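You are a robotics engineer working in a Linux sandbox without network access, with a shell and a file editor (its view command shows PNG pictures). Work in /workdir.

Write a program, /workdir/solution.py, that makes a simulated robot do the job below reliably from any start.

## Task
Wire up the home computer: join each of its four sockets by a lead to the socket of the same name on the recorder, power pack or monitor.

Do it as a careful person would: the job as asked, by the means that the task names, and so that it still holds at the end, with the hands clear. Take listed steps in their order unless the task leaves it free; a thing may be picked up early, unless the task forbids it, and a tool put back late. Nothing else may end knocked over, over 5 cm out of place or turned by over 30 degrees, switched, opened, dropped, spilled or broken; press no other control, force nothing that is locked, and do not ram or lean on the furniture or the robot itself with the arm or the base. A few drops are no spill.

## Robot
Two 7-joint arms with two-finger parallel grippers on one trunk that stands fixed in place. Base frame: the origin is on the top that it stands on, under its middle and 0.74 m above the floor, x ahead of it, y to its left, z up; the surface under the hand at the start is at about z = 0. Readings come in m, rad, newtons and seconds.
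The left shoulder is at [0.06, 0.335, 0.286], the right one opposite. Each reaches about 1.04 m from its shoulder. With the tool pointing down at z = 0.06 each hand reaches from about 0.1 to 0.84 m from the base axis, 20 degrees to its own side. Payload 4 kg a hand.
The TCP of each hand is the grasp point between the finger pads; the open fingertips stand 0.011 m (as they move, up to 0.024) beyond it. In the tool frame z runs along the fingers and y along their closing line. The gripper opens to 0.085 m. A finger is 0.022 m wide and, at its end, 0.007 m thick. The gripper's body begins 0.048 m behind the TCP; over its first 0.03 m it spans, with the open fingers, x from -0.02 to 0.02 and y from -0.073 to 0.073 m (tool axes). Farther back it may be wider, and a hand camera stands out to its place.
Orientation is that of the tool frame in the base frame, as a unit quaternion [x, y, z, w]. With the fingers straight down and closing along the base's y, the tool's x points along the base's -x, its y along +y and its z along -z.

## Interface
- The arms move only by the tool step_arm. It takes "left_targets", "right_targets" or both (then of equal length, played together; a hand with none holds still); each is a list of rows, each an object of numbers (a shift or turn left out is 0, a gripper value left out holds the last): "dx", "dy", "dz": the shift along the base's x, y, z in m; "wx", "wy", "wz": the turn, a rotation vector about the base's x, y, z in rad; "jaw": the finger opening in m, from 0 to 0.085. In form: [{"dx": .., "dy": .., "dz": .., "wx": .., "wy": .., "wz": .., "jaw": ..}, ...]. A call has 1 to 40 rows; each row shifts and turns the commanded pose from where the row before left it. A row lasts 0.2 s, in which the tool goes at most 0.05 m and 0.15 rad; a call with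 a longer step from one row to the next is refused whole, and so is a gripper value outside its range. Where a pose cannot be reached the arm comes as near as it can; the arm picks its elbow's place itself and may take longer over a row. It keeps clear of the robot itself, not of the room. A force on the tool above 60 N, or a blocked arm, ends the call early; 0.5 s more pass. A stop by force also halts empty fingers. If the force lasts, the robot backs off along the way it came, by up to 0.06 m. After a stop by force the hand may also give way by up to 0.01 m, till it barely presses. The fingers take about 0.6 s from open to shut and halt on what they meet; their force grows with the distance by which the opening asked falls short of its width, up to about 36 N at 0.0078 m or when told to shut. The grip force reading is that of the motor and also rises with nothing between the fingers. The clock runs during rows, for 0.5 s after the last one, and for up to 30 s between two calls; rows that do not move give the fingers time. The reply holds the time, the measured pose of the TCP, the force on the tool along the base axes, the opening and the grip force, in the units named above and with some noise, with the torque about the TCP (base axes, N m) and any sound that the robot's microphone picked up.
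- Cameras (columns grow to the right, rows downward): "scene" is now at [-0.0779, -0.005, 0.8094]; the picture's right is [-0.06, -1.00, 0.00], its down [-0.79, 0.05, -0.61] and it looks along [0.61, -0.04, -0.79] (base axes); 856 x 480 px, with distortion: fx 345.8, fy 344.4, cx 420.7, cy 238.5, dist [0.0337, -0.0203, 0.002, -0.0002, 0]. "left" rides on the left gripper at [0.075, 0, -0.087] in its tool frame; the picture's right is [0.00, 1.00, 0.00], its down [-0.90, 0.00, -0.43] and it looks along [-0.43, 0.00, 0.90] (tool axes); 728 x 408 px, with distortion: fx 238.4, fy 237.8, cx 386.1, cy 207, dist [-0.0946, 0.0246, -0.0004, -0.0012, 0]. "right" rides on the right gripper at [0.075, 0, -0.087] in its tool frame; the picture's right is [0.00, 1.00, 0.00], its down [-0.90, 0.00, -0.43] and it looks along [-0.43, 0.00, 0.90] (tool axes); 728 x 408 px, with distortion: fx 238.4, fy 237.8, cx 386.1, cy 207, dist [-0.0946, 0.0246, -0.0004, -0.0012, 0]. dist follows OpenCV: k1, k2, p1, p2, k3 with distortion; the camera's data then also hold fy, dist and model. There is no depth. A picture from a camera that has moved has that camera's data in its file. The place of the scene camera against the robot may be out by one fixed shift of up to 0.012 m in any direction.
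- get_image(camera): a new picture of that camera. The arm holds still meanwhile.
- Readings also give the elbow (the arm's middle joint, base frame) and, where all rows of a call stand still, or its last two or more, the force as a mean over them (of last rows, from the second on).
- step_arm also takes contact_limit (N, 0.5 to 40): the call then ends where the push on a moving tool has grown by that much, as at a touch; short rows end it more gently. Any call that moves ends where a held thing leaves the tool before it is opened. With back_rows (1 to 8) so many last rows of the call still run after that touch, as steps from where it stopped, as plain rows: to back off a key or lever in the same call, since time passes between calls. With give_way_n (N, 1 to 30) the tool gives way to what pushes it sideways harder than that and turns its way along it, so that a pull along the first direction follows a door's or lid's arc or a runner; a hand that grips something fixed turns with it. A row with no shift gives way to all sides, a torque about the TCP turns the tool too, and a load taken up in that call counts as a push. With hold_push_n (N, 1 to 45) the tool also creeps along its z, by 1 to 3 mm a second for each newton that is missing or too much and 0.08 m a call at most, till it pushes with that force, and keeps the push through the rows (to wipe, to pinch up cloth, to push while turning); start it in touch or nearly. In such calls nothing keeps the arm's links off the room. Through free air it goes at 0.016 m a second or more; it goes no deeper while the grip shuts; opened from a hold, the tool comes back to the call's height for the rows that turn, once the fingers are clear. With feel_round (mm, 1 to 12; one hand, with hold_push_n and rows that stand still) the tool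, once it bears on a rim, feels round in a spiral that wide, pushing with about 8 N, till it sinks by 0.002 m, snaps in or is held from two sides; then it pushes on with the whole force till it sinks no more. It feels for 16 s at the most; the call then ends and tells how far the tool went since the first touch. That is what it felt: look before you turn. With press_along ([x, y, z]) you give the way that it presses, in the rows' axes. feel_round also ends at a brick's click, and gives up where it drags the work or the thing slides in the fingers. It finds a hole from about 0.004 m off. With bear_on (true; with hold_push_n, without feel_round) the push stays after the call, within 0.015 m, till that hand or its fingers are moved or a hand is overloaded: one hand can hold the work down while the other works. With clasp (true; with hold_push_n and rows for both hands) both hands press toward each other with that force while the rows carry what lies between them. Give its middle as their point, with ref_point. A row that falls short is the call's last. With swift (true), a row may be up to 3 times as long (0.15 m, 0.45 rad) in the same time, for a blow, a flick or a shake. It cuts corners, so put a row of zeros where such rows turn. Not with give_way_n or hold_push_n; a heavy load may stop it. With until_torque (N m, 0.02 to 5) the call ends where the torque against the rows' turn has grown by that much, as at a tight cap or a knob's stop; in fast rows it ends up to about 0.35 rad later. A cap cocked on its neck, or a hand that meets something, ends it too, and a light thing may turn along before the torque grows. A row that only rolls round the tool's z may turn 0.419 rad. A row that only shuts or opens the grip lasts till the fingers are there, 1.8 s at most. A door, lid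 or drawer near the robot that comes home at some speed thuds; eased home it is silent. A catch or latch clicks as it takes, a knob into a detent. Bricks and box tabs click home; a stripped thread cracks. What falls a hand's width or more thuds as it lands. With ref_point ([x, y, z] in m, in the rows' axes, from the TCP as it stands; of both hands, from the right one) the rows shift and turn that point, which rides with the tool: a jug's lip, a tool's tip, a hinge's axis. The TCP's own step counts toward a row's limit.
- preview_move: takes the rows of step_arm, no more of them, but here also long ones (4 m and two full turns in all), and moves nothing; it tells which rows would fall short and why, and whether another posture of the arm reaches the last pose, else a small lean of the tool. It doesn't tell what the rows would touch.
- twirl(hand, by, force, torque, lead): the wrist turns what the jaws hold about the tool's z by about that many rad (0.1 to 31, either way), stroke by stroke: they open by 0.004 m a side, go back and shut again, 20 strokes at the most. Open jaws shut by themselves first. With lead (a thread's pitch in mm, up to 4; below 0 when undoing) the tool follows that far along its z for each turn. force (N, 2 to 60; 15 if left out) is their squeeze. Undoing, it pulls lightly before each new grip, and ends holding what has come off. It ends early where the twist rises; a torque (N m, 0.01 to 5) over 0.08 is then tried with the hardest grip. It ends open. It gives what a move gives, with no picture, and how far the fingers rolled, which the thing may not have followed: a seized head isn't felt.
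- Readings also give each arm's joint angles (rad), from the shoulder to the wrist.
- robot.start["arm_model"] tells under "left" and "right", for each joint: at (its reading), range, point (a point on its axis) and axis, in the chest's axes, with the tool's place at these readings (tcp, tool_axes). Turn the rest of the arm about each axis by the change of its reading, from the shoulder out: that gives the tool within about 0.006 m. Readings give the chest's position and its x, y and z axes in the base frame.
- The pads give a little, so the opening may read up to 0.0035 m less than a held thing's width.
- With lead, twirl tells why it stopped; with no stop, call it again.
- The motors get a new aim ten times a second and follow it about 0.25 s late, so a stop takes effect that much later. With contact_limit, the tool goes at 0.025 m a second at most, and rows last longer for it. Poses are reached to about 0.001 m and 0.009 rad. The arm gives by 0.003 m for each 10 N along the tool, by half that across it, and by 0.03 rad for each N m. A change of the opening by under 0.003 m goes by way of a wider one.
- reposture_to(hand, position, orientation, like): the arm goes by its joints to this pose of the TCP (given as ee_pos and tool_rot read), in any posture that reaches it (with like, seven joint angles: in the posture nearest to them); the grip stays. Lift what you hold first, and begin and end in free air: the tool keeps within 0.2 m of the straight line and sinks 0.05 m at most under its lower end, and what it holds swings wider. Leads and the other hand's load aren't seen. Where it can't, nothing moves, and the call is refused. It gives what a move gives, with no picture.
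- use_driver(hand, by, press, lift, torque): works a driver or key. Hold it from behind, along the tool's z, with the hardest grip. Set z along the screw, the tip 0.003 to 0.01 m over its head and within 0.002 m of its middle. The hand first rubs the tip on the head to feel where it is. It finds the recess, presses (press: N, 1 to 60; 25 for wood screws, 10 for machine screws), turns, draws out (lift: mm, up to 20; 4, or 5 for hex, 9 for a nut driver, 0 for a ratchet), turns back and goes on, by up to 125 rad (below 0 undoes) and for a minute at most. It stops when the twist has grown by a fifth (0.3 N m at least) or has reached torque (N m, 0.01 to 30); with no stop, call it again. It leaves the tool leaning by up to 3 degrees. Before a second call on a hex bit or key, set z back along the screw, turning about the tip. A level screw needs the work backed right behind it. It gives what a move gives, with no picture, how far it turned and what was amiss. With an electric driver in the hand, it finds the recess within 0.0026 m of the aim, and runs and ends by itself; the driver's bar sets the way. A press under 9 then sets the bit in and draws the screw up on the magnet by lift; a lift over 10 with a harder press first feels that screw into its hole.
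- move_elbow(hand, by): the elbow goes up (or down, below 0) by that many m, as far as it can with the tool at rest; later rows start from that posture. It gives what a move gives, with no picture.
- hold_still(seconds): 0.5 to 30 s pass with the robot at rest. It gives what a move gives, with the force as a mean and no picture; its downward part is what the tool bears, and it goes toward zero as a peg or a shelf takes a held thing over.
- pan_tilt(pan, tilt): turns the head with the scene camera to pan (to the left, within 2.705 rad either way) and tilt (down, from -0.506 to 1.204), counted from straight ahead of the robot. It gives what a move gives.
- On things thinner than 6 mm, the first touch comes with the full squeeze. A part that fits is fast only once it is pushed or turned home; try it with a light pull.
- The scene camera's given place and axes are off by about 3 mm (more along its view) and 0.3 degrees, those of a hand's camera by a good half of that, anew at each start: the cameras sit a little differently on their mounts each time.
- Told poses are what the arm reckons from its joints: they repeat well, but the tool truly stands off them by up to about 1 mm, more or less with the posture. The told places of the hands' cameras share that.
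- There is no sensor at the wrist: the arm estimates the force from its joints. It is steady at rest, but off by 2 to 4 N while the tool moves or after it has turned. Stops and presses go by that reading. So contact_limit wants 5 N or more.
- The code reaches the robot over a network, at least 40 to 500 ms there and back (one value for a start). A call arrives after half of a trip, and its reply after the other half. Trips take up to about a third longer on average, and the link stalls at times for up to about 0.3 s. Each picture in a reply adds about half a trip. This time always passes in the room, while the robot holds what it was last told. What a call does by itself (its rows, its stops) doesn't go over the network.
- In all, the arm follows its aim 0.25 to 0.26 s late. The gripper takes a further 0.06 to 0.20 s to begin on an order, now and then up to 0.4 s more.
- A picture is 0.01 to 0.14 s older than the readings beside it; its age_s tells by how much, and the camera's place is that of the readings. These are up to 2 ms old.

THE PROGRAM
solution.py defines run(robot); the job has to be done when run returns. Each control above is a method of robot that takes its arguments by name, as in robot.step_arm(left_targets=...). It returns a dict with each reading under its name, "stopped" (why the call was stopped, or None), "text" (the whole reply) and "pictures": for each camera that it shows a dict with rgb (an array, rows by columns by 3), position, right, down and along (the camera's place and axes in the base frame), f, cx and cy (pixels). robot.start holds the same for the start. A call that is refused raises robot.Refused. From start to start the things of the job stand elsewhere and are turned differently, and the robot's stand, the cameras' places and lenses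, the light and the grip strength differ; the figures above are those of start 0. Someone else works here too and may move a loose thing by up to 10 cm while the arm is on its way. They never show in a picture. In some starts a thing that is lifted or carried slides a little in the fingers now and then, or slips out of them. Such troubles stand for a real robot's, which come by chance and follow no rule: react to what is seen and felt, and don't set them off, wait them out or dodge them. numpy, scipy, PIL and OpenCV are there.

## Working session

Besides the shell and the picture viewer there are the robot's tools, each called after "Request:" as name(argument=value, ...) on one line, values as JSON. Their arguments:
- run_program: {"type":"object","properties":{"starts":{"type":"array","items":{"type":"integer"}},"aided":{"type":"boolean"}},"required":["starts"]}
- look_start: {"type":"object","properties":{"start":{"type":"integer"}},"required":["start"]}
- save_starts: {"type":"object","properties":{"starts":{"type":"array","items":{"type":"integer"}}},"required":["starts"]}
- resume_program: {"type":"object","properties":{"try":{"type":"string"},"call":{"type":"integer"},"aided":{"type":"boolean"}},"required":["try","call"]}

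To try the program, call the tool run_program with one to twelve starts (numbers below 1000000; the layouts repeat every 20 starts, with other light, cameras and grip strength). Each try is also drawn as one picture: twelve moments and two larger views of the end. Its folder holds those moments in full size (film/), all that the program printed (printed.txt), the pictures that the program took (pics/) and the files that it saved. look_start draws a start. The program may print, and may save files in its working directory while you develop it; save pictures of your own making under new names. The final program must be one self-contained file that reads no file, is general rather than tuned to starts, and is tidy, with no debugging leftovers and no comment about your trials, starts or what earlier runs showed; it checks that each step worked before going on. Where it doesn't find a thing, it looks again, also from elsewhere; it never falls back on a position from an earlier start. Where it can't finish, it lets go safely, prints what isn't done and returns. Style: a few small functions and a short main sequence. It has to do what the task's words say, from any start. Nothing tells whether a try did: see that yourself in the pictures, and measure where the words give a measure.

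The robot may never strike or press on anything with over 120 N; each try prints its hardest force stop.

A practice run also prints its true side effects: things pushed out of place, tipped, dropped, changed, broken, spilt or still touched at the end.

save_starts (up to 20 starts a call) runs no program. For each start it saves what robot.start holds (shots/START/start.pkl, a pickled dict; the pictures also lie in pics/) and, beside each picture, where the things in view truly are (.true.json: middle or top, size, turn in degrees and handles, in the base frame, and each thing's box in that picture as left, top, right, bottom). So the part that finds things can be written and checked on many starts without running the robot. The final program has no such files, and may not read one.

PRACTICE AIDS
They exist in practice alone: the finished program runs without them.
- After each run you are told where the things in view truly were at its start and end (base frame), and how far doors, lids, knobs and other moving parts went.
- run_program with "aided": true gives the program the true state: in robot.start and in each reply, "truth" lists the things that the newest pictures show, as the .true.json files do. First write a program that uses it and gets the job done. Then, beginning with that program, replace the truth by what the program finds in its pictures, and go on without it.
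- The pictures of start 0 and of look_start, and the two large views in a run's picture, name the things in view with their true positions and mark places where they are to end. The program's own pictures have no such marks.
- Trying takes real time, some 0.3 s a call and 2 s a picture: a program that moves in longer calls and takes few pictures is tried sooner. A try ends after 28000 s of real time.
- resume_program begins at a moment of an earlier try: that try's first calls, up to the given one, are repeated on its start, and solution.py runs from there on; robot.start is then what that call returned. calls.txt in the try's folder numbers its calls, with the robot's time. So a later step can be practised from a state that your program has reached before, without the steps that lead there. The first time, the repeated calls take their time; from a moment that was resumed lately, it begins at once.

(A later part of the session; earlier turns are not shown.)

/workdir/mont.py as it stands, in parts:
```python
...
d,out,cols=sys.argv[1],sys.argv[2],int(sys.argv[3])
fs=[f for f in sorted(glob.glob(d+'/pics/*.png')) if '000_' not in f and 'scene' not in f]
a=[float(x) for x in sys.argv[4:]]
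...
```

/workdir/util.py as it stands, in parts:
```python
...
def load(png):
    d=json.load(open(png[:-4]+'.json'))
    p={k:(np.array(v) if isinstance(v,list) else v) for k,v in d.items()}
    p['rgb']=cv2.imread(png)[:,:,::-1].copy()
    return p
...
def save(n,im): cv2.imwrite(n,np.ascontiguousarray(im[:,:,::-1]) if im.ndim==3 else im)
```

Request:
run_program(starts=[0,3,7], aided=true)

```text
start 0: the program ran to its end; ended at 256 s after 218 calls; force stops 0; side effects: none; picture: runs/006_start0/film.png
truly, at the start (base frame, m): white lead middle [0.665, -0.246, -0.003]; white plug middle [0.556, -0.112, 0.006], turned 83.0 degrees; white plug middle [0.527, -0.348, 0.006], turned 83.0 degrees; grey lead middle [0.634, -0.221, 0.003]; grey plug middle [0.543, -0.156, 0.006], turned 90.0 degrees; grey plug middle [0.542, -0.286, 0.006], turned 90.0 degrees; blue lead middle [0.647, 0.074, 0.002]; blue plug middle [0.494, 0.01, 0.006], turned 65.0 degrees; blue plug middle [0.616, 0.224, 0.006], turned 66.0 degrees; yellow lead middle [0.658, 0.154, -0.001]; yellow plug middle [0.571, -0.069, 0.006], turned 111.0 degrees; yellow plug middle [0.474, 0.311, 0.006], turned 101.0 degrees; power pack middle [0.335, 0.156, 0.031], turned 89.0 degrees; test monitor middle [0.297, 0.314, 0.095], turned 90.0 degrees; home computer middle [0.312, -0.052, 0.032], turned 89.0 degrees; data recorder middle [0.295, -0.298, 0.033], turned 90.0 degrees
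truly, at the end (base frame, m): white lead middle [0.552, -0.215, 0.012]; white plug middle [0.433, -0.101, 0.032], turned 88.0 degrees; white plug middle [0.42, -0.328, 0.032], turned 90.0 degrees; grey lead middle [0.517, -0.218, 0.018]; grey plug middle [0.431, -0.161, 0.032], turned 88.0 degrees; grey plug middle [0.419, -0.268, 0.032], turned 90.0 degrees; blue lead middle [0.559, 0.07, 0.013]; blue plug middle [0.437, -0.012, 0.032], turned 88.0 degrees; blue plug middle [0.461, 0.154, 0.032], turned 89.0 degrees; yellow lead middle [0.568, 0.174, 0.011]; yellow plug middle [0.44, 0.048, 0.032], turned 88.0 degrees; yellow plug middle [0.424, 0.315, 0.032], turned 90.0 degrees; power resistor middle [0.448, -0.515, 0.115], turned 98.0 degrees; test monitor middle [0.297, 0.314, 0.095], turned 90.0 degrees; fuse middle [0.45, -0.585, 0.113], turned -175.0 degrees; data recorder middle [0.294, -0.298, 0.033], turned 90.0 degrees
 w=0.0851 []
seat error [array([0.4, 0.5, 0. ]), array([ 33.4, 266.5, -26. ])]
===== VIDEO 0 [0.407 0.314 0.032] 0.0
l go      t=228.0 cmd=[0.467 0.314 0.1  ] err=[0.3 1.  1.8] F=[1.1, -0.9, -2.1] w=0.0851 []
l go      t=229.8 cmd=[0.557 0.314 0.19 ] err=[0.4 1.2 2.3] F=[1.9, 0.3, -0.8] w=0.0851 []
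l go      t=231.6 cmd=[0.4721 0.3136 0.061 ] err=[0.4 1.5 2.4] F=[2.4, 0.1, -0.8] w=0.05 []
{'name': 'yellow plug', 'centre': [0.473, 0.314, 0.006], 'size': [0.012, 0.012, 0.054], 'yaw': 115.0, 'tilt': 90, 'foot_top_z': [0.0, 0.012]}
l go      t=232.8 cmd=[0.4721 0.3136 0.046 ] err=[0.5 1.  1.9] F=[1.4, 0.1, 0.0] w=0.0241 []
l go      t=234.2 cmd=[0.4721 0.3136 0.025 ] err=[0.5 0.4 1.9] F=[1.3, -0.1, 0.6] w=0.0241 []
l shut    t=235.4 cmd=[0.4721 0.3136 0.025 ] err=[0.5 0.4 1.9] F=[1.13, -0.09, 0.31] w=0.0115 []
l carry   t=238.8 cmd=[0.455  0.314  0.0529] err=[0.3 1.3 2.4] F=[3.11, -0.06, 0.84] w=0.0115 []
[{'name': 'yellow plug', 'centre': [0.44, 0.048, 0.032], 'size': [0.012, 0.012, 0.054], 'yaw': 88.0, 'tilt': 91, 'foot_top_z': [0.026, 0.038]}, {'name': 'yellow plug', 'centre': [0.456, 0.315, 0.034], 'size': [0.012, 0.012, 0.054], 'yaw': 90.0, 'tilt': 91, 'foot_top_z': [0.028, 0.04]}]
l near    t=240.6 cmd=[0.4347 0.3127 0.0505] err=[0.9 1.5 2.1] F=[3.0, -0.3, -1.4] w=0.0115 []
l in 0    t=241.8 cmd=[0.4317 0.3127 0.0505] err=[1.3 2.2 2.1] F=[2.4, 3.0, -0.1] w=0.0115 []
l in 1    t=243.0 cmd=[0.4287 0.3127 0.0505] err=[2.6 2.2 2.6] F=[4.8, 4.0, -2.7] w=0.0115 []
l in 2    t=244.2 cmd=[0.4257 0.3127 0.0505] err=[4.1 2.2 2.6] F=[6.7, 3.7, -1.4] w=0.0115 []
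l in 3    t=245.4 cmd=[0.4227 0.3127 0.0505] err=[5.7 2.2 3. ] F=[10.0, 3.3, -2.7] w=0.0115 []
l in 4    t=246.7 cmd=[0.4197 0.3127 0.0505] err=[7.6 2.2 3. ] F=[13.0, 3.0, -3.8] w=0.0115 []
l in 5    t=247.9 cmd=[0.4167 0.3127 0.0505] err=[6.6 2.2 2.9] F=[11.4, 2.8, -2.4] w=0.0115 ['heard: snap']
l pull    t=249.7 cmd=[0.4253 0.3127 0.0505] err=[-1.5  2.3  2.4] F=[-0.4, 1.7, 0.7] w=0.0115 []
l ease    t=250.5 cmd=[0.4233 0.3127 0.0505] err=[0.4 2.3 2.5] F=[1.9, 1.8, 0.3] w=0.0115 []
l open    t=251.5 cmd=[0.4233 0.3127 0.0505] err=[0.3 1.3 2.7] F=[1.44, 0.73, 0.05] w=0.0297 []
l go      t=252.7 cmd=[0.4283 0.3127 0.0855] err=[0.3 1.1 2.3] F=[1.0, 0.3, -2.0] w=0.0297 []
l go      t=253.9 cmd=[0.467 0.314 0.1  ] err=[0.4 0.7 2.2] F=[-0.2, 0.2, -0.3] w=0.0851 []
seat error [array([  16., -266.,    0.]), array([0., 1., 0.])]
l park    t=255.9 cmd=[0.5  0.33 0.28] err=[0.  1.1 2.5] F=[0.5, 0.2, -2.6] w=0.0851 []

start 3: the program ran to its end; ended at 271 s after 236 calls; force stops 0; side effects: none; picture: runs/006_start3/film.png
truly, at the start (base frame, m): white lead middle [0.665, -0.277, 0.002]; white plug middle [0.527, -0.172, 0.006], turned 97.0 degrees; white plug middle [0.555, -0.411, 0.006], turned 97.0 degrees; grey lead middle [0.635, -0.327, 0.003]; grey plug middle [0.592, -0.223, 0.006], turned 58.0 degrees; grey plug middle [0.523, -0.333, 0.006], turned 58.0 degrees; blue lead middle [0.665, 0.064, 0.002]; blue plug middle [0.54, -0.037, 0.006], turned 78.0 degrees; blue plug middle [0.592, 0.207, 0.006], turned 78.0 degrees; yellow lead middle [0.693, 0.08, 0.002]; yellow plug middle [0.581, -0.131, 0.006], turned 96.0 degrees; yellow plug middle [0.538, 0.262, 0.006], turned 96.0 degrees; power pack middle [0.373, 0.109, 0.031],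 turned 93.0 degrees; data recorder middle [0.355, -0.351, 0.033], turned 98.0 degrees; test monitor middle [0.351, 0.294, 0.095], turned 86.0 degrees; home computer middle [0.345, -0.102, 0.032], turned 90.0 degrees
truly, at the end (base frame, m): white lead middle [0.539, -0.161, 0.039]; white plug middle [0.492, -0.116, 0.032], turned 96.0 degrees; white plug middle [0.481, -0.362, 0.032], turned 99.0 degrees; grey lead middle [0.575, -0.236, 0.017]; grey plug middle [0.498, -0.176, 0.032], turned 97.0 degrees; grey plug middle [0.473, -0.304, 0.032], turned 98.0 degrees; blue lead middle [0.598, 0.043, 0.011]; blue plug middle [0.487, -0.03, 0.03], turned 88.0 degrees; blue plug middle [0.488, 0.115, 0.032], turned 94.0 degrees; yellow lead middle [0.638, 0.115, 0.006]; yellow plug middle [0.5, -0.014, 0.006], turned 72.0 degrees; yellow plug middle [0.482, 0.287, 0.029], turned 87.0 degrees; test monitor middle [0.349, 0.295, 0.095], turned 87.0 degrees; power resistor middle [0.498, -0.565, 0.115], turned 98.0 degrees; data recorder middle [0.353, -0.351, 0.033], turned 98.0 degrees; fuse middle [0.5, -0.635, 0.113], turned -175.0 degrees
12]}
l go      t=246.7 cmd=[0.537  0.2619 0.046 ] err=[-11.9  -1.5 -11.5] F=[-0.7, -3.2, 2.5] w=0.0241 []
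l go      t=248.1 cmd=[0.537  0.2619 0.025 ] err=[-11.5  -0.7  -1.5] F=[-7.2, -2.4, 24.2] w=0.0252 []
l shut    t=249.4 cmd=[0.537  0.2619 0.025 ] err=[-10.6  -0.6  -1.1] F=[-6.32, -1.74, 23.37] w=0.0115 []
l carry   t=252.3 cmd=[0.5086 0.283  0.0499] err=[-11.3  -1.  -11.5] F=[-0.49, -2.75, 2.78] w=0.0115 []
[{'name': 'yellow plug', 'centre': [0.5, -0.014, 0.006], 'size': [0.012, 0.012, 0.054], 'yaw': 72.0, 'tilt': 90, 'foot_top_z': [-0.001, 0.013]}, {'name': 'yellow plug', 'centre': [0.509, 0.281, 0.021], 'size': [0.012, 0.012, 0.054], 'yaw': 86.0, 'tilt': 90, 'foot_top_z': [0.015, 0.027]}]
l near    t=253.8 cmd=[0.5    0.2854 0.0614] err=[-11.8  -0.9 -11.1] F=[-0.3, -4.8, 1.5] w=0.0115 []
l in 0    t=254.7 cmd=[0.497  0.2856 0.0614] err=[-11.9  -0.8 -11.9] F=[0.4, -3.1, 2.0] w=0.0115 []
l in 1    t=255.7 cmd=[0.494  0.2858 0.0614] err=[-11.5  -0.9 -11.7] F=[-0.1, -3.8, 1.8] w=0.0115 []
l in 2    t=256.6 cmd=[0.491  0.286  0.0614] err=[-11.8  -0.6 -11.5] F=[0.1, -3.3, 1.6] w=0.0115 []
l in 3    t=257.6 cmd=[0.488  0.2862 0.0614] err=[-11.7  -0.6 -11.9] F=[-0.1, -2.3, 1.8] w=0.0115 []
l in 4    t=258.6 cmd=[0.485  0.2864 0.0614] err=[-11.   -0.7 -11.4] F=[2.4, -2.9, 1.5] w=0.0115 []
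l in 5    t=259.5 cmd=[0.482  0.2866 0.0614] err=[-10.   -0.8 -11.6] F=[4.0, -4.0, 0.0] w=0.0115 []
l in 6    t=260.5 cmd=[0.479  0.2868 0.0614] err=[ -7.7  -0.9 -11.3] F=[8.2, -4.2, -1.2] w=0.0115 []
l in 7    t=261.5 cmd=[0.476  0.287  0.0614] err=[ -4.7  -1.1 -11.3] F=[14.1, -4.9, -3.3] w=0.0115 []
l in 8    t=262.4 cmd=[0.473  0.2872 0.0614] err=[ -2.5  -1.3 -11.3] F=[16.9, -5.4, -4.5] w=0.0115 []
l in 9    t=263.4 cmd=[0.4701 0.2874 0.0614] err=[ -0.1  -0.3 -11.2] F=[21.0, -4.8, -5.0] w=0.0115 []
NO SNAP
l pull    t=264.4 cmd=[0.472  0.2873 0.0614] err=[ -2.   -0.2 -11.2] F=[17.9, -2.7, -4.4] w=0.0115 []
l ease    t=265.1 cmd=[0.47   0.2874 0.0614] err=[ -0.   -0.3 -11.2] F=[20.9, -2.7, -5.4] w=0.0115 []
l open    t=266.5 cmd=[0.47   0.2874 0.0614] err=[  0.1  -0.3 -11.3] F=[0.61, -3.55, 1.96] w=0.0297 []
l go      t=267.7 cmd=[0.475  0.2871 0.0964] err=[ -5.8  -1.2 -14.2] F=[11.3, -3.9, -7.7] w=0.029 []
l go      t=268.8 cmd=[0.5206 0.2821 0.1   ] err=[-11.9  -1.7 -11.9] F=[-0.6, -3.1, 2.5] w=0.0851 []
seat error [array([  24.2, -302.4,  -26. ]), array([ 6.2, -1.4, -3. ])]
l park    t=270.5 cmd=[0.5  0.33 0.28] err=[-11.8  -0.2 -10.7] F=[-0.1, -3.0, 1.2] w=0.0851 []

start 7: the program ran to its end; ended at 274 s after 233 calls; force stops 1, the hardest at 60 N; side effects: none; picture: runs/006_start7/film.png
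truly, at the start (base frame, m): white lead middle [0.686, -0.31, 0.002]; white plug middle [0.587, -0.168, 0.006], turned 79.0 degrees; white plug middle [0.539, -0.403, 0.006], turned 78.0 degrees; grey lead middle [0.624, -0.286, 0.003]; grey plug middle [0.529, -0.215, 0.006], turned 92.0 degrees; grey plug middle [0.534, -0.345, 0.006], turned 92.0 degrees; blue lead middle [0.657, 0.089, 0.004]; blue plug middle [0.535, -0.015, 0.006], turned 80.0 degrees; blue plug middle [0.581, 0.231, 0.006], turned 79.0 degrees; yellow lead middle [0.729, -0.01, -0.031]; yellow plug middle [0.606, -0.209, 0.006], turned 97.0 degrees; yellow plug middle [0.605, 0.177, 0.006], turned 89.0 degrees; power pack middle [0.359, 0.115, 0.031], turned 88.0 degrees; test monitor middle [0.353, 0.278, 0.095], turned 91.0 degrees; data recorder middle [0.346, -0.359, 0.033], turned 91.0 degrees; power resistor middle [0.498, -0.565, 0.115], turned 98.0 degrees
truly, at the end (base frame, m): white lead middle [0.595, -0.269, 0.012]; white plug middle [0.471, -0.154, 0.032], turned 90.0 degrees; white plug middle [0.472, -0.386, 0.032], turned 92.0 degrees; grey lead middle [0.563, -0.279, 0.018]; grey plug middle [0.471, -0.214, 0.032], turned 91.0 degrees; grey plug middle [0.471, -0.326, 0.032], turned 91.0 degrees; blue lead middle [0.593, 0.015, 0.002]; blue plug middle [0.49, -0.061, 0.006], turned 67.0 degrees; blue plug middle [0.487, 0.118, 0.006], turned 98.0 degrees; yellow lead middle [0.635, 0.123, 0.008]; yellow plug middle [0.471, -0.004, 0.032], turned 90.0 degrees; yellow plug middle [0.494, 0.279, 0.006], turned 95.0 degrees; test monitor middle [0.349, 0.278, 0.095], turned 91.0 degrees; power resistor middle [0.498, -0.565, 0.115], turned 98.0 degrees; data recorder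 middle [0.346, -0.359, 0.033], turned 92.0 degrees; fuse middle [0.5, -0.635, 0.113], turned -175.0 degrees
'name': 'yellow plug', 'centre': [0.535, 0.281, 0.033], 'size': [0.012, 0.012, 0.054], 'yaw': 92.0, 'tilt': 91, 'foot_top_z': [0.025, 0.042]}]
l near    t=253.1 cmd=[0.4904 0.2812 0.0501] err=[ 0.6 -0.1  0.1] F=[1.0, 7.0, -4.5] w=0.0118 ['stops so far: 1, the hardest at 60 N']
l in 0    t=254.3 cmd=[0.4874 0.2811 0.0501] err=[ 0.  -0.4 -0.2] F=[0.7, 5.3, -5.2] w=0.0118 ['stops so far: 1, the hardest at 60 N']
l in 1    t=255.4 cmd=[0.4844 0.2811 0.0501] err=[ 0.  -0.3 -0.4] F=[1.3, 6.2, -5.0] w=0.0118 ['stops so far: 1, the hardest at 60 N']
l in 2    t=256.6 cmd=[0.4814 0.281  0.0501] err=[-0.1  0.1 -0.1] F=[1.3, 5.6, -3.9] w=0.0118 ['stops so far: 1, the hardest at 60 N']
l in 3    t=257.8 cmd=[0.4784 0.281  0.0501] err=[ 0.5 -0.4 -0.2] F=[2.0, 5.4, -4.2] w=0.0118 ['stops so far: 1, the hardest at 60 N']
l in 4    t=259.0 cmd=[0.4754 0.2809 0.0501] err=[ 0.6  0.1 -0.1] F=[0.9, 7.0, -4.4] w=0.0118 ['stops so far: 1, the hardest at 60 N']
l in 5    t=260.1 cmd=[0.4724 0.2809 0.0501] err=[1.6 0.3 0. ] F=[3.3, 6.5, -5.1] w=0.0118 ['stops so far: 1, the hardest at 60 N']
l in 6    t=261.3 cmd=[0.4694 0.2808 0.0501] err=[4.6 0.4 0. ] F=[8.1, 7.4, -6.5] w=0.0118 ['stops so far: 1, the hardest at 60 N']
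l in 7    t=262.5 cmd=[0.4664 0.2807 0.0501] err=[7.6 0.5 0.1] F=[13.2, 6.8, -8.4] w=0.0118 ['stops so far: 1, the hardest at 60 N']
l in 8    t=263.7 cmd=[0.4634 0.2807 0.0501] err=[9.3 0.5 0. ] F=[15.0, 6.7, -9.5] w=0.0118 ['stops so far: 1, the hardest at 60 N']
l in 9    t=264.8 cmd=[0.4604 0.2806 0.0501] err=[9.5 0.1 0.3] F=[17.2, 7.6, -9.5] w=0.0118 ['stops so far: 1, the hardest at 60 N']
NO SNAP
l pull    t=266.9 cmd=[0.4719 0.2808 0.0501] err=[ 0.  -0.  -0.3] F=[0.0, 6.7, -3.5] w=0.0115 ['stops so far: 1, the hardest at 60 N']
l ease    t=267.6 cmd=[0.4699 0.2808 0.0501] err=[ 0.   0.3 -0.7] F=[-0.2, 6.5, -5.3] w=0.0115 ['stops so far: 1, the hardest at 60 N']
l open    t=268.6 cmd=[0.4699 0.2808 0.0501] err=[ 0.   0.3 -0.7] F=[-0.35, 6.78, -5.02] w=0.03 ['stops so far: 1, the hardest at 60 N']
l go      t=269.9 cmd=[0.4749 0.2809 0.0851] err=[0.7 0.1 0.4] F=[-0.2, 6.4, -4.9] w=0.03 ['stops so far: 1, the hardest at 60 N']
l go      t=271.1 cmd=[0.523 0.281 0.1  ] err=[ 0.1 -0.2  0.3] F=[-0.6, 6.8, -4.9] w=0.0851 ['stops so far: 1, the hardest at 60 N']
seat error [array([  -5. , -284.2,    0. ]), array([ 18. ,  -1.2, -26. ])]
l park    t=273.6 cmd=[0.5  0.33 0.28] err=[ 1.  -1.1 -0.7] F=[0.4, 6.5, -4.2] w=0.0851 ['stops so far: 1, the hardest at 60 N']
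```

```bash
cd /workdir; grep -v "^\[{\|^{" runs/006_start3/printed.txt | cut -c1-170 | awk 'NR<=125' | sed 's/cmd=//;s/ w=/ /' 
```

```text
l         t=5.4 [0.5  0.24 0.25] err=[-0.2 -0.1 -0.2] F=[-1.0, -3.8, 2.9] 0.0851 []
r         t=10.8 [ 0.5  -0.24  0.25] err=[ 0.2 -0.2  0.4] F=[3.6, -1.5, -1.6] 0.0851 []
l go      t=12.5 [0.54 0.17 0.14] err=[0.  0.1 0.4] F=[0.5, -3.7, 3.5] 0.0851 []
l go      t=14.0 [0.57 0.17 0.19] err=[-0.4  0.4  1.2] F=[0.7, -4.0, 2.7] 0.0851 []
l park    t=16.4 [0.5  0.33 0.28] err=[ 0.4 -1.1  1. ] F=[-0.8, -2.9, 2.9] 0.0851 []
r go      t=18.2 [ 0.54 -0.23  0.14] err=[ 0.  -0.2 -0.5] F=[2.5, -1.3, -1.6] 0.0851 []
r go      t=19.6 [ 0.57 -0.23  0.19] err=[-0.2  0.5  0.9] F=[3.7, -1.3, -1.6] 0.0851 []
r park    t=21.2 [ 0.5  -0.33  0.28] err=[0.2 0.1 0.2] F=[3.1, -1.4, -2.6] 0.0851 []
===== MIC 0 [ 0.455 -0.207  0.032] 0.0
r go      t=23.9 [ 0.515 -0.207  0.1  ] err=[ 0.  -0.6  1.1] F=[3.7, -1.4, -2.5] 0.0851 []
r go      t=25.5 [ 0.605 -0.207  0.19 ] err=[-0.2 -0.8  0.8] F=[3.4, -1.8, -2.2] 0.0851 []
r go      t=28.1 [ 0.5928 -0.2235  0.061 ] err=[ 0.2  0.  -0.3] F=[2.7, -2.1, -2.1] 0.05 []
r go      t=29.2 [ 0.5928 -0.2235  0.046 ] err=[ 0.3  0.4 -0.6] F=[2.4, -1.7, -1.1] 0.0241 []
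r go      t=30.6 [ 0.5928 -0.2235  0.025 ] err=[ 0.5  0.  -0.5] F=[2.2, -2.8, -0.4] 0.0241 []
r shut    t=31.7 [ 0.5928 -0.2235  0.025 ] err=[ 0.5  0.1 -0.5] F=[2.22, -2.55, -0.65] 0.0115 []
r carry   t=35.0 [ 0.507  -0.207   0.0505] err=[ 1.  -0.1  0.1] F=[2.95, -3.17, -0.47] 0.0115 []
r near    t=36.6 [ 0.486  -0.2069  0.0504] err=[ 0.3 -0.2  0.1] F=[3.4, -1.4, -2.3] 0.0115 []
r in 0    t=37.8 [ 0.483  -0.2069  0.0504] err=[0.4 0.1 0.4] F=[3.9, -0.8, -1.7] 0.0115 []
r in 1    t=39.0 [ 0.48   -0.2069  0.0504] err=[ 1.7 -0.   0.5] F=[5.9, -2.0, -2.8] 0.0115 []
r in 2    t=40.1 [ 0.477  -0.2069  0.0504] err=[1.1 0.1 0.3] F=[7.1, -2.8, -3.0] 0.0115 []
r in 3    t=41.3 [ 0.474  -0.2069  0.0504] err=[3.5 0.1 0.5] F=[8.9, -2.8, -2.6] 0.0115 []
r in 4    t=42.4 [ 0.471  -0.2069  0.0504] err=[ 5.3 -0.   0.6] F=[11.5, -1.3, -4.3] 0.0115 []
r in 5    t=43.6 [ 0.468  -0.2069  0.0504] err=[ 4.5 -0.3  0.6] F=[12.0, -3.6, -2.6] 0.0115 ['heard: snap']
r pull    t=45.1 [ 0.4745 -0.2069  0.0504] err=[-1.8 -0.3  0.1] F=[0.8, -2.7, -0.9] 0.0115 []
r ease    t=45.9 [ 0.4725 -0.2069  0.0504] err=[ 0.1 -0.3  0.3] F=[3.3, -2.7, -1.5] 0.0115 []
r open    t=47.1 [ 0.4725 -0.2069  0.0504] err=[ 0.1 -0.3  0.2] F=[3.74, -2.3, -1.96] 0.0297 []
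r go      t=48.2 [ 0.4775 -0.2069  0.0854] err=[-0.1 -0.   0. ] F=[2.7, -2.0, -2.2] 0.0297 []
r go      t=49.4 [ 0.515 -0.207  0.1  ] err=[0.6 0.  0. ] F=[3.2, -1.7, -1.8] 0.0851 []
seat error [array([1., 0., 0.]), array([  51., -125.,  -26.])]
===== MIC 1 [ 0.4598 -0.306   0.032 ] 8.0
r go      t=50.9 [ 0.5192 -0.2976  0.1   ] err=[ 0.1 -0.6  0.3] F=[3.4, -1.8, -2.2] 0.0851 []
r go      t=52.5 [ 0.6098 -0.306   0.19  ] err=[0.1 0.2 0. ] F=[3.2, -1.4, -1.2] 0.0851 []
r go      t=54.2 [ 0.522 -0.332  0.061] err=[-0.2 -0.3  0.1] F=[2.1, -2.2, -1.7] 0.0504 []
r go      t=55.2 [ 0.522 -0.332  0.046] err=[ 0.6 -0.4  0.2] F=[3.1, -1.2, -0.9] 0.0245 []
r go      t=56.6 [ 0.522 -0.332  0.025] err=[-0.1 -0.1  0.1] F=[2.6, -2.3, -1.3] 0.0245 []
r shut    t=57.6 [ 0.522 -0.332  0.025] err=[-0.1 -0.2  0.2] F=[2.57, -2.41, -1.23] 0.0119 []
r carry   t=60.4 [ 0.5112 -0.2987  0.0512] err=[ 0.2 -0.5  0.7] F=[3.92, -1.61, -0.87] 0.0119 []
r near    t=62.1 [ 0.4913 -0.3011  0.0505] err=[ 0.5 -0.9  0.3] F=[4.0, -0.9, -1.9] 0.0119 []
r in 0    t=63.0 [ 0.4883 -0.3015  0.0505] err=[ 0.3 -0.2  0.2] F=[4.6, -1.5, -2.5] 0.0119 []
r in 1    t=64.0 [ 0.4853 -0.3019  0.0505] err=[ 0.9 -0.8  0.9] F=[6.6, -1.2, -0.3] 0.0119 []
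r in 2    t=65.0 [ 0.4824 -0.3023  0.0505] err=[ 0.8 -0.8  0.7] F=[6.5, -2.6, -0.2] 0.0119 []
r in 3    t=65.9 [ 0.4794 -0.3027  0.0505] err=[ 2.6 -0.4  1. ] F=[7.5, -2.5, -2.3] 0.0119 []
r in 4    t=66.9 [ 0.4764 -0.3032  0.0505] err=[ 4.8 -0.1  1. ] F=[10.5, -0.9, -0.7] 0.0119 []
r in 5    t=67.8 [ 0.4735 -0.3036  0.0505] err=[4.1 0.4 1.1] F=[11.4, -0.6, -1.5] 0.0119 []
r in 6    t=68.8 [ 0.4705 -0.304   0.0505] err=[4.6 0.6 1. ] F=[11.5, -1.3, -2.6] 0.0119 ['heard: snap']
r pull    t=70.3 [ 0.4771 -0.3031  0.0505] err=[-1.8 -0.3  0.5] F=[0.2, -1.6, -2.1] 0.0115 []
r ease    t=71.1 [ 0.4751 -0.3034  0.0505] err=[ 0.1 -0.   0.6] F=[2.6, -2.3, -2.8] 0.0115 []
r open    t=72.3 [ 0.4751 -0.3034  0.0505] err=[ 0.1 -0.   0.6] F=[2.87, -2.08, -3.1] 0.0304 []
r go      t=73.4 [ 0.48   -0.3027  0.0855] err=[ 0.3 -0.4  1. ] F=[3.4, -1.9, -2.4] 0.0304 []
r go      t=74.7 [ 0.5192 -0.2976  0.1   ] err=[-0.3 -0.4  0.5] F=[4.2, -2.5, -2.9] 0.0847 []
seat error [array([-2.6, 96.9,  0. ]), array([ 0.4, -0.1,  0. ])]
===== EAR 0 [ 0.455 -0.147  0.032] 0.0
r go      t=77.2 [ 0.515 -0.147  0.1  ] err=[ 0.7 -1.   0.3] F=[3.3, -1.0, -2.6] 0.0847 []
r go      t=79.6 [ 0.605 -0.147  0.19 ] err=[ 0.  -0.2  1.1] F=[4.4, -1.3, -2.3] 0.0851 []
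r go      t=81.3 [ 0.528  -0.1719  0.061 ] err=[ 0.  -0.8  1.5] F=[4.0, -2.3, -2.6] 0.05 []
r go      t=82.5 [ 0.528  -0.1719  0.046 ] err=[ 0.1 -0.3  1.1] F=[3.5, -1.7, -1.4] 0.0241 []
r go      t=83.8 [ 0.528  -0.1719  0.025 ] err=[-0.1  0.2  0.9] F=[3.9, -2.3, -1.0] 0.0241 []
r shut    t=85.1 [ 0.528  -0.1719  0.025 ] err=[-0.1  0.1  0.9] F=[3.82, -1.95, -1.43] 0.0115 []
r carry   t=88.0 [ 0.507  -0.147   0.0519] err=[-0.5 -0.5  0.9] F=[3.08, -1.46, -1.57] 0.0115 []
r near    t=89.6 [ 0.4875 -0.1465  0.051 ] err=[ 0.5 -0.6  1.2] F=[3.0, -1.2, -1.4] 0.0115 []
r in 0    t=90.8 [ 0.4845 -0.1465  0.051 ] err=[ 0.1 -0.7  0.5] F=[2.5, -1.1, -2.6] 0.0115 []
r in 1    t=92.0 [ 0.4815 -0.1465  0.051 ] err=[ 0.5 -0.5  0.7] F=[4.8, -0.9, -1.8] 0.0115 []
r in 2    t=93.1 [ 0.4785 -0.1465  0.051 ] err=[ 2.1 -0.5  1. ] F=[7.6, -1.9, -2.6] 0.0115 []
r in 3    t=94.3 [ 0.4755 -0.1465  0.051 ] err=[ 2.  -0.5  0.8] F=[7.9, -3.0, -2.0] 0.0115 []
r in 4    t=95.5 [ 0.4725 -0.1465  0.051 ] err=[ 3.7 -0.5  1.2] F=[10.8, -2.0, -3.0] 0.0115 []
r in 5    t=96.6 [ 0.4695 -0.1465  0.051 ] err=[ 5.5 -0.7  1.2] F=[13.0, -2.0, -5.3] 0.0115 []
r in 6    t=97.8 [ 0.4665 -0.1465  0.051 ] err=[ 4.5 -0.6  1.2] F=[11.3, -1.0, -5.9] 0.0115 ['heard: snap']
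r pull    t=99.3 [ 0.473  -0.1465  0.051 ] err=[-1.6 -0.5  0.7] F=[0.5, -2.5, -1.2] 0.0115 []
r ease    t=100.1 [ 0.471  -0.1465  0.051 ] err=[ 0.3 -0.5  0.8] F=[2.7, -2.8, -2.0] 0.0115 []
r open    t=101.0 [ 0.471  -0.1465  0.051 ] err=[ 0.3 -0.5  0.7] F=[3.07, -2.59, -2.2] 0.0301 []
r go      t=102.2 [ 0.476  -0.1465  0.086 ] err=[-0.3 -0.3  1.1] F=[2.4, -1.8, -2.2] 0.0297 []
r go      t=103.4 [ 0.515 -0.147  0.1  ] err=[ 0.1 -0.6  0.7] F=[4.1, -1.9, -2.2] 0.0851 []
seat error [array([0., 0., 0.]), array([  85., -264.,  -26.])]
===== EAR 1 [ 0.4671 -0.3654  0.032 ] 8.0
r go      t=105.4 [ 0.5265 -0.357   0.1   ] err=[-0.  -0.8  1.1] F=[3.7, -1.0, -1.9] 0.0851 []
r go      t=107.1 [ 0.6171 -0.3654  0.19  ] err=[-0.8 -0.4  0.7] F=[2.5, -1.5, -1.5] 0.0851 []
r go      t=108.8 [ 0.556  -0.4109  0.061 ] err=[-0.7 -0.6  1.6] F=[2.6, -1.6, -2.0] 0.0504 []
r go      t=109.8 [ 0.556  -0.4109  0.046 ] err=[-0.2 -0.4  1.5] F=[3.2, -0.9, -1.1] 0.0245 []
r go      t=111.2 [ 0.556  -0.4109  0.025 ] err=[-0.2 -1.1  1.1] F=[2.0, -2.0, -2.1] 0.0245 []
r shut    t=112.3 [ 0.556  -0.4109  0.025 ] err=[-0.1 -1.2  1.2] F=[2.04, -2.04, -2.43] 0.0115 []
r carry   t=115.6 [ 0.5186 -0.3582  0.0522] err=[-0.4 -0.5  1.1] F=[3.15, -2.55, -1.54] 0.0115 []
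r near    t=117.3 [ 0.4992 -0.3604  0.0511] err=[-1.  -1.5  1. ] F=[3.2, -1.7, -1.5] 0.0115 []
r in 0    t=118.2 [ 0.4962 -0.3608  0.0511] err=[-0.4 -1.1  1.1] F=[2.1, -1.8, -3.1] 0.0115 []
r in 1    t=119.2 [ 0.4933 -0.3612  0.0511] err=[ 0.1 -0.6  1. ] F=[4.3, 0.1, -3.0] 0.0115 []
r in 2    t=120.3 [ 0.4903 -0.3617  0.0511] err=[ 1.5 -0.3  1.4] F=[6.5, -0.2, -2.7] 0.0115 []
r in 3    t=121.2 [ 0.4873 -0.3621  0.0511] err=[ 1.5 -0.3  1.3] F=[7.1, -0.3, -2.0] 0.0115 []
r in 4    t=122.2 [ 0.4843 -0.3625  0.0511] err=[ 3.2 -0.   1.4] F=[9.8, -0.2, -4.3] 0.0115 []
r in 5    t=123.2 [ 0.4814 -0.3629  0.0511] err=[ 3.5 -1.2  1.6] F=[10.4, 0.2, -4.9] 0.0115 []
r in 6    t=124.1 [ 0.4784 -0.3633  0.0511] err=[ 5.2 -2.3  1.6] F=[12.7, -1.6, -4.9] 0.0115 []
r in 7    t=125.1 [ 0.4754 -0.3637  0.0511] err=[ 4.3 -2.4  1.5] F=[12.2, -2.9, -4.1] 0.0115 ['heard: snap']
r pull    t=126.4 [ 0.4813 -0.3629  0.0511] err=[-1.3 -3.1  1.1] F=[3.9, -4.9, -1.7] 0.0115 []
r ease    t=127.2 [ 0.4793 -0.3632  0.0511] err=[ 0.6 -2.8  1.3] F=[6.2, -5.1, -2.0] 0.0115 []
r open    t=128.6 [ 0.4793 -0.3632  0.0511] err=[ 0.5 -2.8  1.2] F=[3.03, -1.89, -1.26] 0.0301 []
r go      t=129.7 [ 0.4842 -0.3625  0.0861] err=[-1.2 -0.5  1. ] F=[2.8, -1.9, -3.2] 0.0301 []
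r go      t=131.0 [ 0.5265 -0.357   0.1   ] err=[-0.9 -0.8  1. ] F=[3.6, -1.6, -1.3] 0.0851 []
seat error [array([ -9.7, 219.5,   0. ]), array([0.3, 0.5, 0. ])]
r park    t=132.8 [ 0.5  -0.33  0.28] err=[-1.1 -1.4  2.2] F=[2.9, -1.3, -1.5] 0.0851 []
===== POWER 1 [ 0.455 -0.057  0.032] 0.0
l go      t=136.6 [ 0.515 -0.057  0.1  ] err=[0.6 0.7 0.4] F=[-0.6, -3.5, 1.5] 0.0851 []
l go      t=138.4 [ 0.605 -0.057  0.19 ] err=[-11.7   0.7 -12.5] F=[-0.5, -4.3, 1.5] 0.0851 []
l go      t=141.0 [ 0.539  -0.0368  0.061 ] err=[-12.1   0.8 -11.1] F=[-0.4, -2.5, 2.9] 0.0504 []
l go      t=142.2 [ 0.539  -0.0368  0.046 ] err=[-11.8   0.8 -11.4] F=[-0.3, -3.4, 2.5] 0.0245 []
l go      t=143.5 [ 0.539  -0.0368  0.025 ] err=[-12.2   0.1  -1.5] F=[-6.4, 0.7, 20.3] 0.0252 []
l shut    t=144.9 [ 0.539  -0.0368  0.025 ] err=[-9.9  0.5 -1.1] F=[-4.73, 0.51, 19.36] 0.0115 []
l carry   t=147.7 [ 0.503  -0.057   0.0499] err=[-11.8   0.5 -11.6] F=[-0.27, -3.8, 2.14] 0.0115 []
l near    t=149.2 [ 0.4948 -0.0575  0.0615] err=[-11.5   1.  -11.4] F=[-0.3, -2.9, 2.5] 0.0115 []
l in 0    t=150.4 [ 0.4918 -0.0575  0.0615] err=[-11.9   1.  -11.7] F=[0.4, -3.2, 1.6] 0.0115 []
l in 1    t=151.5 [ 0.4888 -0.0575  0.0615] err=[-12.2   0.7 -11.6] F=[0.9, -3.1, 2.7] 0.0115 []
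l in 2    t=152.7 [ 0.4858 -0.0575  0.0615] err=[-11.2   0.5 -11.6] F=[0.5, -3.1, 2.6] 0.0115 []
l in 3    t=153.8 [ 0.4828 -0.0575  0.0615] err=[-12.1   0.7 -11.5] F=[0.1, -2.8, 1.6] 0.0115 []
l in 4    t=155.0 [ 0.4798 -0.0575  0.0615] err=[-11.    0.3 -11.4] F=[2.5, -4.1, 2.1] 0.0115 []
l in 5    t=156.2 [ 0.4768 -0.0575  0.0615] err=[ -9.2   0.2 -11.1] F=[5.5, -4.7, 1.4] 0.0115 []
l in 6    t=157.3 [ 0.4738 -0.0575  0.0615] err=[ -7.4   0.3 -11.2] F=[6.6, -4.9, 0.6] 0.0115 []
l in 7    t=158.5 [ 0.4708 -0.0575  0.0615] err=[ -5.8   1.  -11. ] F=[9.5, -4.8, 0.2] 0.0115 []
l in 8    t=159.6 [ 0.4678 -0.0575  0.0615] err=[ -2.9   1.  -10.9] F=[14.6, -6.6, -1.4] 0.0115 []
l in 9    t=160.8 [ 0.4648 -0.0575  0.0615] err=[  0.1   1.1 -10.9] F=[19.9, -8.6, -3.3] 0.0115 []
NO SNAP
l pull    t=162.0 [ 0.4669 -0.0575  0.0615] err=[ -2.    1.  -10.9] F=[16.6, -7.7, -2.7] 0.0115 []
l ease    t=162.8 [ 0.4649 -0.0575  0.0615] err=[  0.    1.1 -10.9] F=[19.9, -8.5, -3.2] 0.0115 []
l open    t=164.3 [ 0.4649 -0.0575  0.0615] err=[  0.2   1.1 -11.1] F=[1.65, -4.15, 2.46] 0.0297 []
l go      t=165.5 [ 0.4699 -0.0575  0.0965] err=[ -8.9   2.9 -13.3] F=[-1.8, -0.7, 2.8] 0.0297 []
l go      t=166.8 [ 0.515 -0.057  0.1  ] err=[-12.    0.7 -11.6] F=[-1.4, -3.3, 2.7] 0.0847 []
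seat error [array([ 6., -0., -1.]), array([120., 264., -26.])]
===== POWER 0 [0.4828 0.1148 0.032 ] 3.0000000000000004
l go      t=168.8 [0.5428 0.1179 0.1   ] err=[-11.5   0.9 -11.5] F=[0.1, -5.2, 2.9] 0.0847 []
```

```bash
cd /workdir; grep -v "^\[{" runs/006_start7/printed.txt | sed "s/'stops so far: 1, the hardest at 60 N'//" | cut -c1-260 | grep -A22 "POWER 1" | sed 's/cmd=//;s/ w=/ /'; head -9 runs/006_start7/printed.txt | cut -c1-250
```

```text
===== POWER 1 [ 0.468 -0.061  0.032] 0.0
l go      t=135.7 [ 0.528 -0.061  0.1  ] err=[ 0.1  1.1 -0.5] F=[0.7, 6.1, -2.3] 0.0851 []
l go      t=137.6 [ 0.618 -0.061  0.19 ] err=[-22.6   1.7 -23.3] F=[-0.1, 7.4, -4.4] 0.0851 []
l go      t=140.2 [ 0.534  -0.0148  0.061 ] err=[-23.2   1.9 -22.7] F=[0.2, 6.8, -5.2] 0.0503 []
{'name': 'blue plug', 'centre': [0.535, -0.015, 0.006], 'size': [0.012, 0.012, 0.054], 'yaw': 80.0, 'tilt': 90, 'foot_top_z': [0.0, 0.012]}
l go      t=141.3 [ 0.534  -0.0148  0.046 ] err=[-22.3   1.4 -22. ] F=[1.9, 6.9, -1.6] 0.0244 []
l go      t=142.7 [ 0.534  -0.0148  0.025 ] err=[-22.4   0.7  -1.2] F=[-8.3, 13.7, 34.1] 0.0259 []
l shut    t=144.5 [ 0.534  -0.0148  0.025 ] err=[-20.6   1.   -0.7] F=[-7.64, 14.15, 33.7] 0.0115 []
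l carry   t=147.6 [ 0.516  -0.061   0.0503] err=[-23.2   2.1 -23. ] F=[0.99, 7.0, -4.73] 0.0115 []
l near    t=149.2 [ 0.5192 -0.0631  0.0733] err=[-22.5   1.9 -22.8] F=[0.2, 7.6, -3.9] 0.0115 []
l in 0    t=150.4 [ 0.5162 -0.0631  0.0733] err=[-23.3   1.9 -23.3] F=[1.0, 6.1, -4.7] 0.0115 []
l in 1    t=151.6 [ 0.5132 -0.0631  0.0733] err=[-23.5   1.7 -23.1] F=[0.1, 6.7, -4.7] 0.0115 []
l in 2    t=152.8 [ 0.5102 -0.0631  0.0733] err=[-23.    1.9 -23.6] F=[-0.6, 6.2, -4.4] 0.0115 []
l in 3    t=153.9 [ 0.5072 -0.0631  0.0733] err=[-23.4   1.9 -23.4] F=[1.2, 6.9, -5.0] 0.0115 []
l in 4    t=155.1 [ 0.5042 -0.0631  0.0733] err=[-23.2   1.7 -23.1] F=[0.7, 7.2, -4.1] 0.0115 []
l in 5    t=156.3 [ 0.5012 -0.0631  0.0733] err=[-22.2   2.  -22.7] F=[2.6, 6.2, -5.0] 0.0115 []
l in 6    t=157.4 [ 0.4982 -0.0631  0.0733] err=[-19.2   2.  -22.7] F=[7.3, 4.7, -7.0] 0.0115 []
l in 7    t=158.6 [ 0.4952 -0.0631  0.0733] err=[-16.9   2.7 -22.3] F=[9.9, 5.4, -6.4] 0.0115 []
l in 8    t=159.8 [ 0.4922 -0.0631  0.0733] err=[-16.3   3.6 -21.5] F=[11.6, 6.4, -5.6] 0.0115 []
l in 9    t=160.9 [ 0.4892 -0.0631  0.0733] err=[-15.5   3.9 -21.6] F=[11.8, 7.7, -6.5] 0.0115 []
NO SNAP
l pull    t=163.1 [ 0.4757 -0.0631  0.0733] err=[ -8.8   1.6 -20.9] F=[22.1, 1.3, -8.2] 0.0115 []
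l ease    t=163.9 [ 0.4737 -0.0631  0.0733] err=[ -6.9   1.6 -20.7] F=[24.2, 0.1, -9.7] 0.0115 []
l         t=5.4 cmd=[0.5  0.24 0.25] err=[ 0.7  0.6 -0.6] F=[-0.1, 6.4, -4.2] w=0.0851 []
r         t=10.8 cmd=[ 0.5  -0.24  0.25] err=[ 0.2 -0.9 -0.3] F=[2.9, 1.2, -1.3] w=0.0851 []
l go      t=12.6 cmd=[0.54 0.17 0.14] err=[ 0.9  0.1 -0.1] F=[-0.4, 6.9, -3.8] w=0.0851 []
l go      t=14.1 cmd=[0.57 0.17 0.19] err=[0.4 0.3 0.7] F=[0.0, 7.0, -5.5] w=0.0851 []
l park    t=16.5 cmd=[0.5  0.33 0.28] err=[ 0.9 -0.6 -0.5] F=[-0.3, 6.4, -3.9] w=0.0851 []
r go      t=18.3 cmd=[ 0.54 -0.23  0.14] err=[ 0.1 -1.1 -0.4] F=[0.9, -0.3, -2.5] w=0.0851 []
r go      t=19.8 cmd=[ 0.57 -0.23  0.19] err=[-0.3 -1.   0. ] F=[1.9, 0.9, -0.9] w=0.0851 []
r park    t=21.4 cmd=[ 0.5  -0.33  0.28] err=[-0.5 -0.6  0. ] F=[2.0, -0.2, -1.6] w=0.0851 []
===== MIC 0 [ 0.469 -0.211  0.032] 0.0
```

```bash
cd /workdir; cat > data.py <<'EOF'
from util import *
import glob
def frames(run):
    L=pickle.load(open(run+'/log.pkl','rb'))
    fs=[f for f in sorted(glob.glob(run+'/pics/*.png')) if '/000_' not in f]
    assert len(L)==len(fs),(run,len(L),len(fs))
    for l,f in zip(L,fs): l['file']=f
    return L
def montage(ims,cols,out,labels=None):
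    ims=[np.ascontiguousarray(i) for i in ims]
    if labels:
        for i,l in zip(ims,labels): cv2.putText(i,l,(3,12),0,0.42,(255,60,60),1)
    while len(ims)%cols: ims.append(ims[0]*0)
    save(out,np.vstack([np.hstack(ims[i:i+cols]) for i in range(0,len(ims),cols)]))
EOF
python3 -c "
from data import *
L=frames('runs/006_start0')
idx=[0,1,2,3,22,23,24,27]
montage([load(L[i]['file'])['rgb'] for i in idx],2,'tmp/a.png',[L[i]['tag'] for i in idx])
"
```

```text
(no output)
```

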